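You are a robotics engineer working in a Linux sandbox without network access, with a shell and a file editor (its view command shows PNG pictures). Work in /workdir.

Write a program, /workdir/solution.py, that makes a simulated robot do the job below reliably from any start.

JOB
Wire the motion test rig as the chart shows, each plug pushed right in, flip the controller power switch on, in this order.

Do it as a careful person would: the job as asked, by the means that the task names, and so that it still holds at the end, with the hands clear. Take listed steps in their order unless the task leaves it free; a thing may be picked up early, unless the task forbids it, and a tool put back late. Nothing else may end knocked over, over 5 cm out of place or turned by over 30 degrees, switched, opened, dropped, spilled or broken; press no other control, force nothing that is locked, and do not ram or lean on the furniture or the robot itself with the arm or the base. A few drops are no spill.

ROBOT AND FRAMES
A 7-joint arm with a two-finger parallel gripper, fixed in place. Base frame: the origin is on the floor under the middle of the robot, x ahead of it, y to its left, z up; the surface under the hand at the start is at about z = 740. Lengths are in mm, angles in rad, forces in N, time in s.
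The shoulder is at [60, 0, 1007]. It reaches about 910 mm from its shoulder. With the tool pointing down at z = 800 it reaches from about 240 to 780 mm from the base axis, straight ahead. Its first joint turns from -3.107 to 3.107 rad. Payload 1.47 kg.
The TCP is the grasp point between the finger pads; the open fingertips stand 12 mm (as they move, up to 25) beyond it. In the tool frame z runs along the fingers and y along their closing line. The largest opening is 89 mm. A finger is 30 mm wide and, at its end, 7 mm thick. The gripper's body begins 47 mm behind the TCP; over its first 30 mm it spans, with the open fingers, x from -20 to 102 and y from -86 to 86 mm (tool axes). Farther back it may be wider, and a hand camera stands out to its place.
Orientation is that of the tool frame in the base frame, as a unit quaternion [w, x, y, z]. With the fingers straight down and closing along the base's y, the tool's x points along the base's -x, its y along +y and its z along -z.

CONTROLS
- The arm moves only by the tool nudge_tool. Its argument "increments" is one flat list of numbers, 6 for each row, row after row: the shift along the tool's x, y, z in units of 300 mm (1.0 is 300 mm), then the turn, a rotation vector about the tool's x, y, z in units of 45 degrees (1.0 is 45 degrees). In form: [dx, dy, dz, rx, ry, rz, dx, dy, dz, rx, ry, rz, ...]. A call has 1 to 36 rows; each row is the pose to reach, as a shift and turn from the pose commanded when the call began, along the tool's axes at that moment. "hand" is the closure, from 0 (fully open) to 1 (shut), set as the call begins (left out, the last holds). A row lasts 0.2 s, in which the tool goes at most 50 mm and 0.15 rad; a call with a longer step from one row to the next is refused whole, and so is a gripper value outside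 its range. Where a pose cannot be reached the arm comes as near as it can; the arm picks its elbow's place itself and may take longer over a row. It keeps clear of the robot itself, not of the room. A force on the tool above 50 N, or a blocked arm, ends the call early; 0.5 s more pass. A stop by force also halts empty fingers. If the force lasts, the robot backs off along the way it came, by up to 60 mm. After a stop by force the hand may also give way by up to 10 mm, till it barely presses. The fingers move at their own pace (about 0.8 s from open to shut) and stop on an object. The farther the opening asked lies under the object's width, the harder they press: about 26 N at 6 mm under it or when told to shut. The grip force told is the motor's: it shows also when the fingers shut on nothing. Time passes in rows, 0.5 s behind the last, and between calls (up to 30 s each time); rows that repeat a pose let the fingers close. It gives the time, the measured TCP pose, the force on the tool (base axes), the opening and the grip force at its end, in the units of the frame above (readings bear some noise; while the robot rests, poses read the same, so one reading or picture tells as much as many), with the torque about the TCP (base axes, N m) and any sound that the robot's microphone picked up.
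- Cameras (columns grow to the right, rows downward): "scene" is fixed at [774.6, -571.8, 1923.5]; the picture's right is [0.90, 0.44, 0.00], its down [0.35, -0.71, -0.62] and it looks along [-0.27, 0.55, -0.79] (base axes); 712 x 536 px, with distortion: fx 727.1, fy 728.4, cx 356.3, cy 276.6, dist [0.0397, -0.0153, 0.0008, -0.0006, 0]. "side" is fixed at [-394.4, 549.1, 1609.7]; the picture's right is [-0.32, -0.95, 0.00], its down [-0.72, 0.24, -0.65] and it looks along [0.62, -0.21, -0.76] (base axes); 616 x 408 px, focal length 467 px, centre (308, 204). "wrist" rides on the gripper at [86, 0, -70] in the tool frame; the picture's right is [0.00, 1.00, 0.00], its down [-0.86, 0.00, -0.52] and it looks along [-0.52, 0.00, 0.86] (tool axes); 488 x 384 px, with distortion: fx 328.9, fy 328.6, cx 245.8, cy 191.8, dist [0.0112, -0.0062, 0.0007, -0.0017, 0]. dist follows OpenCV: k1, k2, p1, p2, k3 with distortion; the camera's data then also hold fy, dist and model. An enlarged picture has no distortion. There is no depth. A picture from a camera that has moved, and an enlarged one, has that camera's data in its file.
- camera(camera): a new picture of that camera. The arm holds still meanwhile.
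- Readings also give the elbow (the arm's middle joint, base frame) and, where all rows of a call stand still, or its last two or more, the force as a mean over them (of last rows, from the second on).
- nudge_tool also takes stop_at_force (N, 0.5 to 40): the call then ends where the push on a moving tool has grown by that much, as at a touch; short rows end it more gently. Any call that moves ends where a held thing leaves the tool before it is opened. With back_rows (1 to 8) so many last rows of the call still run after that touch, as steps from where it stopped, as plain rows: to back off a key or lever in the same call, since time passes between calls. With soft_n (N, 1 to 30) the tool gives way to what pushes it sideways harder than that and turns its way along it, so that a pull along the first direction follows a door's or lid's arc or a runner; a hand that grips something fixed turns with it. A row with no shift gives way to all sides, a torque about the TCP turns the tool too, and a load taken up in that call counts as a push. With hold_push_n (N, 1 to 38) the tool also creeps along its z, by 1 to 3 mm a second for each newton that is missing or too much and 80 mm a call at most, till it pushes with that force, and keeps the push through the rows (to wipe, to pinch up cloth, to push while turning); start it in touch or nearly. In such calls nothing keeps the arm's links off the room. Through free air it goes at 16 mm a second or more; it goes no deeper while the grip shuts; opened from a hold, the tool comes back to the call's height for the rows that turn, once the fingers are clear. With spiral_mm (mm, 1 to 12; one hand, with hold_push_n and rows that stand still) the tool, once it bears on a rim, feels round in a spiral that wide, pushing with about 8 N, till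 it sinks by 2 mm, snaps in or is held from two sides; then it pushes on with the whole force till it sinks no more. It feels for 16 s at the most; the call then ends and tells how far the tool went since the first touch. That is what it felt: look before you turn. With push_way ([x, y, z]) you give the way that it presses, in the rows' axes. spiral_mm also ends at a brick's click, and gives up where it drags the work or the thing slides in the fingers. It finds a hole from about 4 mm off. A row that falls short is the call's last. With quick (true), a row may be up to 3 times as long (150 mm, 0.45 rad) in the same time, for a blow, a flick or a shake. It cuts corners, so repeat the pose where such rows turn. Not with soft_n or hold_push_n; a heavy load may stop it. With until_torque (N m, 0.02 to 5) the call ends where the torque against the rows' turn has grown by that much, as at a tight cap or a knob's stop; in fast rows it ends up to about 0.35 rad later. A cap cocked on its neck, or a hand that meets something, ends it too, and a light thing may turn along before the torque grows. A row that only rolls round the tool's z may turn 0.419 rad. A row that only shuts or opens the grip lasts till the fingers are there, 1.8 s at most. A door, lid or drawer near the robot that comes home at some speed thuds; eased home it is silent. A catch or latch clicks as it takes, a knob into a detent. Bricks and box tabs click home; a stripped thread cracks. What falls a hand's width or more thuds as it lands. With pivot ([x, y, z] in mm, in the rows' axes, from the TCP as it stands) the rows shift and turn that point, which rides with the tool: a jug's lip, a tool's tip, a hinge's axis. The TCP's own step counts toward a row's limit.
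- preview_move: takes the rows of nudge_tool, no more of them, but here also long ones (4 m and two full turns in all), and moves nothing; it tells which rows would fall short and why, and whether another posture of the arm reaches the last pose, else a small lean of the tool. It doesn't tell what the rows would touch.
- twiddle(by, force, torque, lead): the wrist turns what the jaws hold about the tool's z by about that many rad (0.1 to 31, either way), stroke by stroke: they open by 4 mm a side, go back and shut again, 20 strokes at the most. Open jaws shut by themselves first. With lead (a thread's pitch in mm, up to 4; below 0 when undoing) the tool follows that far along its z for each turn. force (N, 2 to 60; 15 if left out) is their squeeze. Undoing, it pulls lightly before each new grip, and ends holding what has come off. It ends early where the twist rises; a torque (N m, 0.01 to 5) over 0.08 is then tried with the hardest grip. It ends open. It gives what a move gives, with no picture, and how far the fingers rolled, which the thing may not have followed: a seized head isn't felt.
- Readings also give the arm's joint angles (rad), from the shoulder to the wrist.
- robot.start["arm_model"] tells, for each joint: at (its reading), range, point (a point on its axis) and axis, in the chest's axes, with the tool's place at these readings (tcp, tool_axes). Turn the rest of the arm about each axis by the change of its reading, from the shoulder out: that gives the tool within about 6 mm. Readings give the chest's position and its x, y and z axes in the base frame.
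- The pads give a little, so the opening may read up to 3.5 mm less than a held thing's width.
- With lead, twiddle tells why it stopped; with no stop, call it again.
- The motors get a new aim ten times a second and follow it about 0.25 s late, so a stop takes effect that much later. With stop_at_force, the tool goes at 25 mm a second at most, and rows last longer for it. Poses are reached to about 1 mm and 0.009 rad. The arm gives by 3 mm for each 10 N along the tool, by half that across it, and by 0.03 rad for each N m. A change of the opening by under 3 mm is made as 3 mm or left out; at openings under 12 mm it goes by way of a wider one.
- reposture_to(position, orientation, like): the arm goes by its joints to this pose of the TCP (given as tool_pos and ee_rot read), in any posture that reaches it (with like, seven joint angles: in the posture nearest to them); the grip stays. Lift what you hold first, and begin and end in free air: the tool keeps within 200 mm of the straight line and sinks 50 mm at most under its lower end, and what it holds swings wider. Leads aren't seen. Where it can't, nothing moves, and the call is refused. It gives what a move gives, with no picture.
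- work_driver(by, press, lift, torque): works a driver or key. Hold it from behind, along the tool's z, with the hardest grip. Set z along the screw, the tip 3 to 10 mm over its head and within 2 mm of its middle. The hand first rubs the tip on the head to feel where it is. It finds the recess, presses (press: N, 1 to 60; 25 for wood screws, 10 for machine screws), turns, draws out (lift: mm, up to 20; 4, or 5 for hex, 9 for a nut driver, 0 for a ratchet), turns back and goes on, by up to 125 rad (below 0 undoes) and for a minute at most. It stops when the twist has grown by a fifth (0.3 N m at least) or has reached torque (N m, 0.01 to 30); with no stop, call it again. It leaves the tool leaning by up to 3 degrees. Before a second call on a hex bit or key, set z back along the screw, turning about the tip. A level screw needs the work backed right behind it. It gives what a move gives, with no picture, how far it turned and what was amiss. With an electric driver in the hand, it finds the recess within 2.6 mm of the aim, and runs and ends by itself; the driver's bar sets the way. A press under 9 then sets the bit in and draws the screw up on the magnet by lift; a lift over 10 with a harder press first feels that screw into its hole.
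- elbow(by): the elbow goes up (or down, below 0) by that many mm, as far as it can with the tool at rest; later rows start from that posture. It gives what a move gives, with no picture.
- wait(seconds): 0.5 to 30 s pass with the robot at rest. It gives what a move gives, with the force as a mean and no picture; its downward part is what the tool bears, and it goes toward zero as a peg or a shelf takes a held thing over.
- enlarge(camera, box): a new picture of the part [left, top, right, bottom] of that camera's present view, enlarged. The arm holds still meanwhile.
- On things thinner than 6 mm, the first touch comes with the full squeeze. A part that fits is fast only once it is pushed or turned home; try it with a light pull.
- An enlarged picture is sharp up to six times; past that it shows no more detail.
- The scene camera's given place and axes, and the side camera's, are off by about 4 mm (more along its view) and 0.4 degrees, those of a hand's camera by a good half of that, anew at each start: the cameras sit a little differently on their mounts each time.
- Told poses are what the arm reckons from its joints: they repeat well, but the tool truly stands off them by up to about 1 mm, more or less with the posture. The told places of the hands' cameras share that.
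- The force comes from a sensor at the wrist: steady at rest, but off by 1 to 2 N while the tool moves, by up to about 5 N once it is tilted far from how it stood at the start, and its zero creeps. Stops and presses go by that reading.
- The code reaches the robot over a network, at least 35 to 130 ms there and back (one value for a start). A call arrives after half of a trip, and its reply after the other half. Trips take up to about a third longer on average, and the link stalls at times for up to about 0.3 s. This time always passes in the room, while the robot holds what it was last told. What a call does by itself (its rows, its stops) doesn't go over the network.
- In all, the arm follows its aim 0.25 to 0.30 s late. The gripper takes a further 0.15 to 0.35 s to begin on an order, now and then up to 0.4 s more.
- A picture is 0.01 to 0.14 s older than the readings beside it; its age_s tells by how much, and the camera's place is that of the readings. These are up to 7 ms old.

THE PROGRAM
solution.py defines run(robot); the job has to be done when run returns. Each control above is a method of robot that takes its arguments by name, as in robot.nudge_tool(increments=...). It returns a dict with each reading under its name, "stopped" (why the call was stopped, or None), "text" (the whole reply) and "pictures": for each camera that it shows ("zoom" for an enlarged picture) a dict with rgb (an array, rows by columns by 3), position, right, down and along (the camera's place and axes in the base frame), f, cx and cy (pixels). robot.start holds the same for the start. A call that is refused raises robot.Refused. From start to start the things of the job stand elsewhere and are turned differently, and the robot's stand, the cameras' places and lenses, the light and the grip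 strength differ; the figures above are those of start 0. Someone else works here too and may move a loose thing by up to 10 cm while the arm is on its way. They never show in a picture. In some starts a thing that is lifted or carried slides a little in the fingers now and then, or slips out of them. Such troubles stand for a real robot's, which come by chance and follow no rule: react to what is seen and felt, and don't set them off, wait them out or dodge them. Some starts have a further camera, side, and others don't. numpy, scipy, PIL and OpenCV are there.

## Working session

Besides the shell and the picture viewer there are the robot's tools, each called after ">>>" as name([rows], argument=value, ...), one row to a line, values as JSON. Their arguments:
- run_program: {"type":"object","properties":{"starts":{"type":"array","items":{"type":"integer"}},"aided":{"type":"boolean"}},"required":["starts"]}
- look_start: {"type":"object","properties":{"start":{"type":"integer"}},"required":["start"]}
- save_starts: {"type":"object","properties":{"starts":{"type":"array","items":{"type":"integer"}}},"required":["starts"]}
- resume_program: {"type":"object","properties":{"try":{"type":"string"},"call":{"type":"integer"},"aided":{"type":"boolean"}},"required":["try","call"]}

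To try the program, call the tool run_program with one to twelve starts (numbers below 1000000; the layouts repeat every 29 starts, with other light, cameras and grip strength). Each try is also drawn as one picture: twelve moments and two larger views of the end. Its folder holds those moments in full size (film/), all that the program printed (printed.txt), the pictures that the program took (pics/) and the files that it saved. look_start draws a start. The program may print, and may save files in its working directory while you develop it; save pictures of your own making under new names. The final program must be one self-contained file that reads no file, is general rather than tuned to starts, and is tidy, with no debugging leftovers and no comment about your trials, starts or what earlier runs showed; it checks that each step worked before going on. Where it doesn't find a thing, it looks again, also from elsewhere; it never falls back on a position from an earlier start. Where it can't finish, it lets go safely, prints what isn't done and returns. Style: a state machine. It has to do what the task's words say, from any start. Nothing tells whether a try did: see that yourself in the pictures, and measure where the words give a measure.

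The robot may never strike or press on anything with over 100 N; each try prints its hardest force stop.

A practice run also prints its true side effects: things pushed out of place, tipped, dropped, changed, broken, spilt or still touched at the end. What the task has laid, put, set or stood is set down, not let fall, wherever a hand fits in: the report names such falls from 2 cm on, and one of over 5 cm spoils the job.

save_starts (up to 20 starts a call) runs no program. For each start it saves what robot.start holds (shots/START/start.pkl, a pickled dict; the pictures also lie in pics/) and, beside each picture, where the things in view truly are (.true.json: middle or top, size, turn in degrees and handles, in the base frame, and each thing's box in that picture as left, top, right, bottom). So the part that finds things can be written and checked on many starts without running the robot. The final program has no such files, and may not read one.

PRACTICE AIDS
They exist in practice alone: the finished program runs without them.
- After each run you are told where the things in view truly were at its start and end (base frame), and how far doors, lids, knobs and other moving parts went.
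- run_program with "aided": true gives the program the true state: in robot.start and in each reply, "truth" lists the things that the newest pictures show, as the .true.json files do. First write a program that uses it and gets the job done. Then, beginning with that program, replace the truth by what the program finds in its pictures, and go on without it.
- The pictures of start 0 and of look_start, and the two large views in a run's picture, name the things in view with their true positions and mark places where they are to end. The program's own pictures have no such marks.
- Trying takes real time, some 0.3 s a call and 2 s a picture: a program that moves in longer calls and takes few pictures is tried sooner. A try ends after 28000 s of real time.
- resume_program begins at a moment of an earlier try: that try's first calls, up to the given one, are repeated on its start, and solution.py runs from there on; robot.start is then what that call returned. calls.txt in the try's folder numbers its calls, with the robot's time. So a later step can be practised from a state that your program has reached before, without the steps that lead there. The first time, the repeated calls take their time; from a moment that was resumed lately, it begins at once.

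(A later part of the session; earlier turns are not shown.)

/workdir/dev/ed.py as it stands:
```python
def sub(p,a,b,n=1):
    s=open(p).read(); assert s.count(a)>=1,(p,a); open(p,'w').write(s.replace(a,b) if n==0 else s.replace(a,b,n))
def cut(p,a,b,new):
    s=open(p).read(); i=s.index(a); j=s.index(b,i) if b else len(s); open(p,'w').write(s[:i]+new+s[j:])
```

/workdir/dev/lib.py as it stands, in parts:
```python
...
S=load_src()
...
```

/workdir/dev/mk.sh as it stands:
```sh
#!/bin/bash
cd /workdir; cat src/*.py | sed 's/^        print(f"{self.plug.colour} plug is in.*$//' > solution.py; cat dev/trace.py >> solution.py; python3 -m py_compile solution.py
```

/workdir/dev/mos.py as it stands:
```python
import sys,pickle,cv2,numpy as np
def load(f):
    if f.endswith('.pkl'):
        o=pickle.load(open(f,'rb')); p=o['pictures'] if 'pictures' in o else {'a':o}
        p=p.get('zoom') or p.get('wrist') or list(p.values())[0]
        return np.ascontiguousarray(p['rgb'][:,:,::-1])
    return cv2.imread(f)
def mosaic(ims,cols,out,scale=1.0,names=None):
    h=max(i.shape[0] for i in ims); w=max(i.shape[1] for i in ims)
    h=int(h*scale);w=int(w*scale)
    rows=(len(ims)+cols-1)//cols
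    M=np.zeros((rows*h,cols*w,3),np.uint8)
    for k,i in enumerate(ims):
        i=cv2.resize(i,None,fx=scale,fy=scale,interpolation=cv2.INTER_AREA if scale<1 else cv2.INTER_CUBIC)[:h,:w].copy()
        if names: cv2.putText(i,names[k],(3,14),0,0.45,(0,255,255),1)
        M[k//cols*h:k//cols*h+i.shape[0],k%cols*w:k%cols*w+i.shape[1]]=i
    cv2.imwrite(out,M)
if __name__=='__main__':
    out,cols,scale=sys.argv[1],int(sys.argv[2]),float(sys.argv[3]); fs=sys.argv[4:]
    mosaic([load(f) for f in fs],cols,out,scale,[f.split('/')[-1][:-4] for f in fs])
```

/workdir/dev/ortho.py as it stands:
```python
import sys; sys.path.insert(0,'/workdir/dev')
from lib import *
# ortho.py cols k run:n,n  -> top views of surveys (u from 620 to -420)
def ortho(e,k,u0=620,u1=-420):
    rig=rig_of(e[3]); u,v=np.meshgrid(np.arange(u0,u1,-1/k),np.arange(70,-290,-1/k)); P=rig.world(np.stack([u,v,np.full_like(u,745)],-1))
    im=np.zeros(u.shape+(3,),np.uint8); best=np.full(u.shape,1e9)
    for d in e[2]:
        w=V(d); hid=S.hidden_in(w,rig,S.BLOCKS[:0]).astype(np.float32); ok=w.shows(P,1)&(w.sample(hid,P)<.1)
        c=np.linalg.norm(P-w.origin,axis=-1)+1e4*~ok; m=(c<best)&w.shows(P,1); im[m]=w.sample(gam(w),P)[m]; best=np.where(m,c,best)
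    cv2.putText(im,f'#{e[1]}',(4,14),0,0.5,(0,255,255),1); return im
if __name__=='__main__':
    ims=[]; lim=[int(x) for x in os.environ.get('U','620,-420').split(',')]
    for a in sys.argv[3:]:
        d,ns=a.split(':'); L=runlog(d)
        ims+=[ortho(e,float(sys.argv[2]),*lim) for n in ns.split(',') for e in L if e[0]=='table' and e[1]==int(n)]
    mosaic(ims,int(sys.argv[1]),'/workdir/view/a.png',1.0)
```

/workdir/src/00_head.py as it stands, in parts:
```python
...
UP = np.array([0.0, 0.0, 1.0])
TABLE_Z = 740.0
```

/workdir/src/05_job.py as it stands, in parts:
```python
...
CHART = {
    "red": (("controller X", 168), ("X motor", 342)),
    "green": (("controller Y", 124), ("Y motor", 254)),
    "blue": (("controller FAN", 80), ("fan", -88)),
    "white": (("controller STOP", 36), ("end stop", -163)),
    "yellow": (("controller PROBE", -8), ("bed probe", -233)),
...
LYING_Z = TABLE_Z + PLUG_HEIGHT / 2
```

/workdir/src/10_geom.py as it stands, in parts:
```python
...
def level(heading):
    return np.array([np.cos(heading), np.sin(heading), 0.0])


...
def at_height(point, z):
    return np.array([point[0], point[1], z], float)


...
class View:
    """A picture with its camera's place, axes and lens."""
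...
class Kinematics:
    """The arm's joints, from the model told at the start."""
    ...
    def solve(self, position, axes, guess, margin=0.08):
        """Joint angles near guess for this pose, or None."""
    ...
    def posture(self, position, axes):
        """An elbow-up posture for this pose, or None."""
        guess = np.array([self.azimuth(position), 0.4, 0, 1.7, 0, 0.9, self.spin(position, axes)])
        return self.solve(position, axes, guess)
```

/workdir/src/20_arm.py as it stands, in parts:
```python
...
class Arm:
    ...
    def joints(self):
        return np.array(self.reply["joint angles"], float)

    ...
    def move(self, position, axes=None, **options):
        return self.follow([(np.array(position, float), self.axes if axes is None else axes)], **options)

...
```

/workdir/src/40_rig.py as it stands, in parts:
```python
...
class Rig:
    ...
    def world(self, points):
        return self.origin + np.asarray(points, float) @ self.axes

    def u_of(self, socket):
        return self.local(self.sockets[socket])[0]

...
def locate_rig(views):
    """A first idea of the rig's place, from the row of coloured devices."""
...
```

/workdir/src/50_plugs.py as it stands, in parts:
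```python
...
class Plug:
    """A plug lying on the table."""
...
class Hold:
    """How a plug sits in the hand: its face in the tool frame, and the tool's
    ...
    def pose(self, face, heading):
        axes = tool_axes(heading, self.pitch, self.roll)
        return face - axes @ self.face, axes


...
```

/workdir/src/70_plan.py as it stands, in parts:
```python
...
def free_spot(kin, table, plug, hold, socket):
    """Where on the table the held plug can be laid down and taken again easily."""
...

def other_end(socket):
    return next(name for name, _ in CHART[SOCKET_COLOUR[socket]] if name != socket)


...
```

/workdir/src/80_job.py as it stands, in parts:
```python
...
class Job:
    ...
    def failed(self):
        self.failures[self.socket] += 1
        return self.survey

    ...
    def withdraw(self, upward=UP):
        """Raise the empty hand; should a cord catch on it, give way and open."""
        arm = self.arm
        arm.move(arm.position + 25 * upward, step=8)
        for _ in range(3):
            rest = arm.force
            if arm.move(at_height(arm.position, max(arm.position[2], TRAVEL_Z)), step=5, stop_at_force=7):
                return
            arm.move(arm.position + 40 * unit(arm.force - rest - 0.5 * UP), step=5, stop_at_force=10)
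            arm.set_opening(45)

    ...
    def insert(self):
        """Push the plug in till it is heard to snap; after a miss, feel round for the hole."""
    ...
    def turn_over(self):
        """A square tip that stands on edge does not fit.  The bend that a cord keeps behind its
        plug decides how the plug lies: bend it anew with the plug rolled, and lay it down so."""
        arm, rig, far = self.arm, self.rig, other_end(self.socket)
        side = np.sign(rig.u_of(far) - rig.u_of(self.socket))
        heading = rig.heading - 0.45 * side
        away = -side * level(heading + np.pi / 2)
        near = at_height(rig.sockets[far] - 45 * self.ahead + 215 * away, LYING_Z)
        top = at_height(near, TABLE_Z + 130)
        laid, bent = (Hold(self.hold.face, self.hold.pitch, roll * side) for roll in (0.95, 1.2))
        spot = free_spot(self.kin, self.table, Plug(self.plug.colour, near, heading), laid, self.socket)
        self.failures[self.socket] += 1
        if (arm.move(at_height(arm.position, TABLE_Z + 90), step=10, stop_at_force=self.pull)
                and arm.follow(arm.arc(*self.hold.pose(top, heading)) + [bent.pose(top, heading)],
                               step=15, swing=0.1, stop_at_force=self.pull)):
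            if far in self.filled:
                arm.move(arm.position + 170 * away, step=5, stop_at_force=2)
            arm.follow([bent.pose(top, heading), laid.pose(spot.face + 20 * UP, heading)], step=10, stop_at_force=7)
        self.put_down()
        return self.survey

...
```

View /workdir/view/a.png

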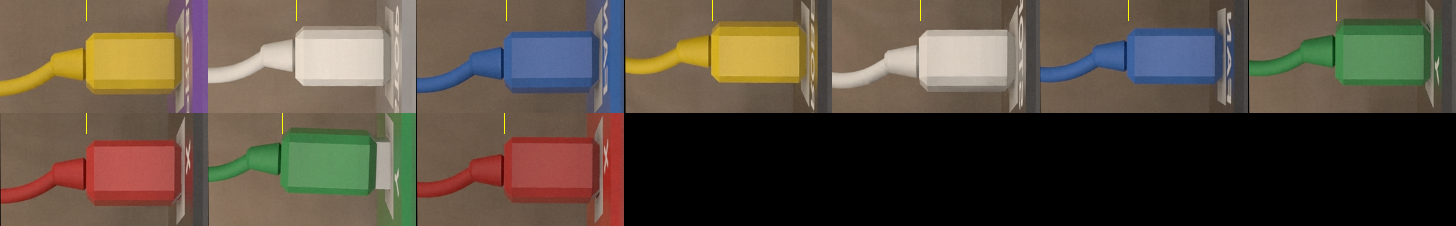

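```bash
cd /workdir; python3 dev/res.py 028_start110 292
```

```text
mount [-1.6680e-01 -2.5392e+00  2.0620e-01  1.3000e-03  1.6000e-03  7.0000e-04] filled ['bed probe', 'controller PROBE', 'controller STOP', 'end stop', 'fan', 'controller FAN', 'controller Y', 'Y motor']
```

>>> resume_program(try="028_start110", call=292)

```text
start 110: the program ran to its end; ended at 736 s after 121 calls; force stops 0; side effects: none; picture: runs/035_start110/film.png
truly, at the start (base frame, mm): red lead middle [259.0, 438.0, 744.0]; red plug middle [124.0, 561.0, 747.0], turned 47.0 degrees; red plug middle [392.0, 313.0, 747.0], turned -134.0 degrees; green lead middle [282.0, 415.0, 744.0]; green plug middle [177.0, 561.0, 747.0], turned 42.0 degrees; green plug middle [380.0, 261.0, 747.0], turned -144.0 degrees; blue lead middle [280.0, 573.0, 743.0]; blue plug middle [131.0, 679.0, 747.0], turned 55.0 degrees; blue plug middle [430.0, 467.0, 747.0], turned -125.0 degrees; white lead middle [663.0, 108.0, 744.0]; white plug middle [590.0, 277.0, 747.0], turned 28.0 degrees; white plug middle [755.0, -47.0, 747.0], turned -135.0 degrees; yellow lead middle [599.0, 200.0, 743.0]; yellow plug middle [468.0, 332.0, 747.0], turned 42.0 degrees; yellow plug middle [734.0, 71.0, 747.0], turned -139.0 degrees; controller power switch middle [589.0, 405.0, 818.0], turned to -0.0 degrees (shut 0.0, open 50.0)
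truly, at the end (base frame, mm): red lead middle [319.0, 517.0, 762.0]; red plug middle [323.0, 623.0, 777.0], turned 135.0 degrees; red plug middle [446.0, 500.0, 778.0], turned -45.0 degrees; green lead middle [359.0, 485.0, 762.0]; green plug middle [385.0, 561.0, 778.0], turned -46.0 degrees; green plug middle [477.0, 469.0, 778.0], turned -46.0 degrees; blue lead middle [502.0, 314.0, 760.0]; blue plug middle [507.0, 436.0, 778.0], turned -45.0 degrees; blue plug middle [626.0, 317.0, 777.0], turned -45.0 degrees; white lead middle [549.0, 274.0, 759.0]; white plug middle [540.0, 407.0, 778.0], turned -45.0 degrees; white plug middle [680.0, 266.0, 777.0], turned -45.0 degrees; yellow lead middle [595.0, 237.0, 758.0]; yellow plug middle [571.0, 376.0, 778.0], turned -45.0 degrees; yellow plug middle [730.0, 217.0, 778.0], turned -45.0 degrees; controller power switch middle [597.0, 413.0, 818.0], turned to 50.0 degrees (shut 0.0, open 50.0)
truly, parts that move: controller power switch turns from 0 (shut) to 50 (open) degrees: -0 at the start, -0 to 50 on the way, 50 at the end
the controller is switched on
736 {'survey': 4, 'turn_over': 1, 'insert': 2} {'controller X': 1}
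```

```bash
cd /workdir; R=035_start110; dev/sum.sh $R; grep -A8 turn_over runs/$R/log.txt | cut -c1-180; U=550,-100 python3 dev/ortho.py 3 0.8 $R:$(grep -B1 " choose" runs/$R/log.txt | grep table | awk '{print substr($2,2)}' | paste -sd,)
```

```text
== 035_start110
#301 X w13.9 #312:turn_over
#330 X w14.9 13.1ok | X motor w15.2 15.0ok | 696s inspect 4.0 4.0 3.75 3.5 3.5 3.25 3.25 3.5 3.25 4.0
#401 710s flip_switch
#412 733s finish
#312 550s turn_over 
#320 574s survey 
     table #330 r(91,-176,-51|1.30) r(413,-164,93|1.24)
#330 586s choose 
#330 586s aim ('red', 'controller X', 1.3)
     table #332 r(90,-176,-52|1.29)
#332 590s grip {'p': 0.0, 'r': 0.0, 'o': 26, 's': 5, 'l': np.float64(1.8), 'c': 0.0}
#340 605s lift 14.9
#341 606s carry 
```

View /workdir/view/a.png

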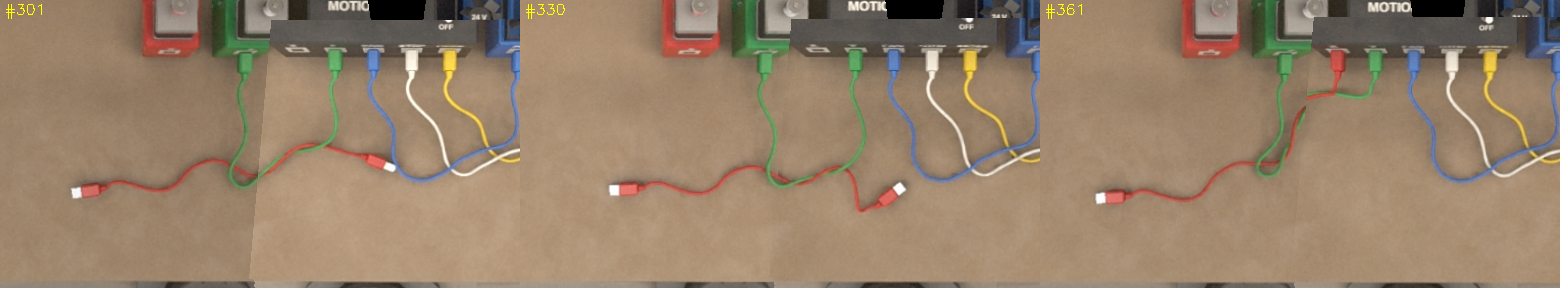

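```bash
cd /workdir; cat > dev/k2.py <<'E'
import sys; sys.path.insert(0,'/workdir/dev')
from lib import *
import json
U=dict(e for ends in S.CHART.values() for e in ends)
for n in range(29):
    st=pickle.load(open(f'shots/{n}/start.pkl','rb')); kin=S.Kinematics(st)
    rig=S.locate_rig([S.View(p) for p in st['pictures'].values()]); out=[]
    for s in ('controller X','controller Y','Y motor','X motor'):
      for pitch in (0.0,0.22):
        far=S.other_end(s); side=np.sign(U[far]-U[s]); h=rig.heading-.45*side; away=-side*S.level(h+np.pi/2)
        near=rig.world([U[far],-45,747])+215*away; top=S.at_height(near,870); H=lambda r:S.Hold(np.array([20,0,20.]),pitch,r*side)
        q=kin.posture(*H(0).pose(top,h)); lo=9; bad=''
        path=[H(r).pose(top,h) for r in (.3,.6,.9,1.2)]+[H(1.2).pose(top+d*away,h) for d in (50,100,130,60,0)]+[H(1.05).pose((top+near)/2,h),H(.95).pose(near+10*S.UP,h)]
        for k,p in enumerate(path):
            r=None if q is None else kin.solve(*p,q)
            if r is None: bad+=str(k); continue
            q=r; lo=min(lo,q[5])
        out.append('%.1f%s'%(lo,'!'+bad if bad else ''))
    print(n,np.round(rig.origin[:2]),round(rig.heading,2),out)
E
python3 dev/k2.py
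```

```text
0 [470. 358.] 0.8 ['0.6', '-0.5', '0.7', '-0.1', '1.0', '0.7', '1.1', '0.8']
1 [538. 356.] 0.79 ['0.7', '0.3', '0.8', '0.4', '1.0', '0.7', '1.0', '0.7']
2 [509. 389.] 0.8 ['0.6', '0.2', '0.7', '0.4', '1.0', '0.7', '1.1', '0.8']
3 [507. 320.] 0.8 ['0.7', '-0.3', '0.8', '0.4', '1.0', '0.7', '1.0', '0.7']
4 [436. 396.] 0.8 ['0.5', '-0.7', '0.6', '-0.4', '1.1', '0.8', '1.1!56', '0.8']
5 [422. 456.] 0.8 ['0.5', '0.1', '0.6', '0.1', '1.2!56', '0.8', '1.2!4567', '0.9!56']
6 [509. 395.] 0.79 ['0.6', '0.2', '0.7', '0.4', '1.0', '0.7', '1.1!6', '0.8']
7 [562. 395.] 0.8 ['0.7', '0.4', '0.8', '0.4', '1.0', '0.7', '1.0', '0.7']
8 [429. 390.] 0.79 ['0.4', '-0.8', '0.6', '-0.4', '1.1', '0.8', '1.1!56', '0.8']
9 [585.  68.] 0.01 ['0.3', '-0.9', '0.5', '-0.7', '1.1!56', '0.9', '1.2!4567', '0.9!56']
10 [394. 495.] 0.81 ['0.4', '0.1', '0.5', '0.1', '1.2!345678', '0.9!56', '1.3!2345678910', '1.0!4567']
11 [578.  76.] -0.0 ['0.3', '-1.1', '0.4', '-0.9', '1.2!56', '0.9!6', '1.2!4567', '0.9!56']
12 [468. 343.] 0.81 ['0.6', '-0.5', '0.7', '-0.0', '1.0', '0.7', '1.0', '0.8']
13 [540. 352.] 0.79 ['0.7', '0.3', '0.8', '0.4', '1.0', '0.7', '1.0', '0.7']
14 [506. 466.] 0.8 ['0.6', '0.3', '0.7', '0.4', '1.1!56', '0.8', '1.2!4567', '0.8!6']
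15 [431. 382.] 0.8 ['0.5', '-0.8', '0.6', '-0.3', '1.1', '0.8', '1.1!56', '0.8']
16 [469. 421.] 0.8 ['0.5', '0.1', '0.7', '0.3', '1.1', '0.8', '1.1!56', '0.8']
17 [471. 424.] 0.8 ['0.6', '0.2', '0.7', '0.3', '1.1', '0.8', '1.1!56', '0.8']
18 [542. 426.] 0.81 ['0.7', '0.3', '0.8', '0.4', '1.0', '0.7', '1.1!6', '0.8']
19 [460. 355.] 0.8 ['0.5', '-0.5', '0.7', '-0.1', '1.0', '0.7', '1.1', '0.8']
20 [501. 461.] 0.79 ['0.6', '0.2', '0.7', '0.4', '1.1!56', '0.8', '1.2!4567', '0.9!6']
21 [576.  70.] 0.01 ['0.3', '-1.0', '0.5', '-0.8', '1.1!56', '0.9', '1.2!4567', '0.9!56']
22 [498. 395.] 0.78 ['0.6', '0.2', '0.7', '0.4', '1.0', '0.7', '1.1!6', '0.8']
23 [575. 391.] 0.79 ['0.7', '0.4', '0.8', '0.5', '1.0', '0.7', '1.0', '0.7']
24 [504. 393.] 0.8 ['0.6', '0.2', '0.7', '0.4', '1.0', '0.7', '1.1', '0.8']
25 [397. 422.] 0.8 ['0.4', '-0.9', '0.5', '-0.6', '1.1!56', '0.8', '1.2!4567', '0.9!56']
26 [400. 427.] 0.8 ['0.4', '-0.9', '0.5', '-0.6', '1.1!56', '0.8', '1.2!4567', '0.9!56']
27 [468. 499.] 0.79 ['0.5', '0.2', '0.6', '0.3', '1.2!4567', '0.9!6', '1.3!2345678910', '0.9!4567']
28 [400. 427.] 0.81 ['0.4', '-0.9', '0.6', '-0.5', '1.1!56', '0.8', '1.2!4567', '0.9!6']
```

```bash
cd /workdir; python3 - <<'E'
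import sys; sys.path.insert(0,'dev')
from ed import *
sub('src/70_plan.py','def other_end(socket):','''def plan_turn_over(kin, rig, socket, hold):
    """For a plug on edge: a place some way from its lead's other socket, the way on from there,
    the plug's heading across that way, and its rolled holds in the air and at the table."""
    far = other_end(socket)
    side, plans = np.sign(rig.u_of(far) - rig.u_of(socket)), []
    for slant, pitch in itertools.product((0.45, 0.7, 0.25), (hold.pitch, 0.0, 0.25)):
        heading = rig.heading - slant * side
        away = -side * level(heading + np.pi / 2)
        top = at_height(rig.sockets[far] - 45 * level(rig.heading) + 215 * away, TABLE_Z + 130)
        bent, laid = (Hold(hold.face, pitch, roll * side) for roll in (1.2, 0.95))
        poses = bent.pose(top, heading), bent.pose(top + 110 * away, heading), laid.pose(top - 115 * UP, heading)
        postures = [kin.posture(*pose) for pose in poses]
        plans.append((sum(joints is not None and joints[5] > 0.3 for joints in postures),
                      (top, away, heading, bent, laid)))
    return max(plans, key=lambda plan: plan[0])[1]


def other_end(socket):''')
J='src/80_job.py'
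cut(J,"        arm, rig, far = self.arm, self.rig, other_end(self.socket)","        self.failures[self.socket] += 1\n        if (arm.move(at_h",'''        arm = self.arm
        top, away, heading, bent, laid = plan_turn_over(self.kin, self.rig, self.socket, self.hold)
        below = Plug(self.plug.colour, at_height(top, LYING_Z), heading)
        spot = free_spot(self.kin, self.table, below, laid, self.socket)
''')
sub(J,"            if far in self.filled:\n                arm.move(arm.position + 170","            if other_end(self.socket) in self.filled:\n                arm.move(arm.position + 170")
s=open('dev/k2.py').read()
a=s.index("        far=S.other"); b=s.index("        for k,p in")
s=s[:a]+'''        rig.sockets={k:rig.world([u,0,778]) for k,u in U.items()}; hold=S.Hold(np.array([20,0,20.]),pitch)
        top,away,h,bent,laid=S.plan_turn_over(kin,rig,s,hold); near=S.at_height(top,757)
        q=kin.posture(*hold.pose(top,h)); lo=9; bad=''
        path=[S.Hold(hold.face,bent.pitch,bent.roll*r).pose(top,h) for r in (.25,.5,.75,1)]+[bent.pose(top+d*away,h) for d in (50,100,130,60,0)]+[laid.pose((top+near)/2,h),laid.pose(near,h)]
'''+s[b:].replace("print(n,np.round(rig.origin[:2]),round(rig.heading,2),out)","print(n,' '.join(out),end=' | ')")
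open('dev/k2.py','w').write(s)
E
python3 dev/k2.py
```

```text
0 0.6 -0.5 0.7 -0.1 1.0 0.7 1.1 0.8 | 1 0.7 0.3 0.8 0.4 1.0 0.7 1.0 0.7 | 2 0.6 0.2 0.7 0.4 1.0 0.7 1.1 0.8 | 3 0.7 -0.3 0.8 0.4 1.0 0.7 1.0 0.7 | 4 0.5 -0.7 0.6 -0.4 1.1 0.8 0.8 0.8 | 5 0.5 0.4 0.6 0.1 0.8 0.8 1.0 0.7 | 6 0.6 0.2 0.7 0.4 1.0 0.7 1.1!6 0.8 | 7 0.7 0.4 0.8 0.4 1.0 0.7 1.0 0.7 | 8 0.4 -0.8 0.6 -0.4 1.1 0.8 0.8 0.8 | 9 0.3 0.3 0.5 -0.7 0.8 0.9 1.0 0.8 | 10 0.4 0.4 0.5 0.1 1.0 0.7 0.7 0.8 | 11 0.3 0.3 0.4 -0.9 0.8 0.9!6 1.1 0.8 | 12 0.6 -0.5 0.7 -0.0 1.0 0.7 1.0 0.8 | 13 0.7 0.3 0.8 0.4 1.0 0.7 1.0 0.7 | 14 0.6 0.3 0.7 0.4 0.7 0.8 0.8 0.8!6 | 15 0.5 -0.8 0.6 -0.3 1.1 0.8 0.8 0.8 | 16 0.5 0.1 0.7 0.3 1.1 0.8 0.8 0.8 | 17 0.6 0.2 0.7 0.3 1.1 0.8 0.8 0.8 | 18 0.7 0.3 0.8 0.4 1.0 0.7 1.1!6 0.8 | 19 0.5 -0.5 0.7 -0.1 1.0 0.7 1.1 0.8 | 20 0.6 0.2 0.7 0.4 0.7 0.8 0.8 0.9!6 | 21 0.3 0.2 0.5 -0.8 0.8 0.9 1.0 0.8 | 22 0.6 0.2 0.7 0.4 1.0 0.7 0.8 0.8 | 23 0.7 0.4 0.8 0.5 1.0 0.7 1.0 0.7 | 24 0.6 0.2 0.7 0.4 1.0 0.7 1.1 0.8 | 25 0.4 0.4 0.5 -0.6 0.8 0.8 1.0 0.7 | 26 0.4 0.4 0.5 -0.6 0.8 0.8 1.0 0.7 | 27 0.5 0.5 0.6 0.3 0.8!6 0.8!6 1.1 0.7 | 28 0.4 -0.9 0.6 -0.5 0.8 0.8 0.9!6 0.9!6 | 
```

```bash
cd /workdir; sed -i 's/(hold.pitch, 0.0, 0.25))/(0.0, 0.25))/' src/70_plan.py; python3 dev/k2.py | tr '|' '\n' | awk '{m=9; for(i=2;i<=NF;i++){v=$i+0; if(v<m)m=v}; printf "%s:%s ", $1, m}'; rm -rf old/src9; cp -r src old/src9; dev/mk.sh; python3 -c "print([(s,s%29) for s in (132,140,141,143,145,147,148,153,149,158,164,168)])"
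```

```text
0:0.5 1:0.7 2:0.6 3:0.6 4:0.4 5:0.4 6:0.6 7:0.7 8:0.4 9:0.1 10:0.4 11:-0.3 12:0.5 13:0.7 14:0.6 15:0.4 16:0.5 17:0.5 18:0.7 19:0.5 20:0.6 21:-0.1 22:0.6 23:0.7 24:0.6 25:0.4 26:0.4 27:0.5 28:0.4 :9 [(132, 16), (140, 24), (141, 25), (143, 27), (145, 0), (147, 2), (148, 3), (153, 8), (149, 4), (158, 13), (164, 19), (168, 23)]
```

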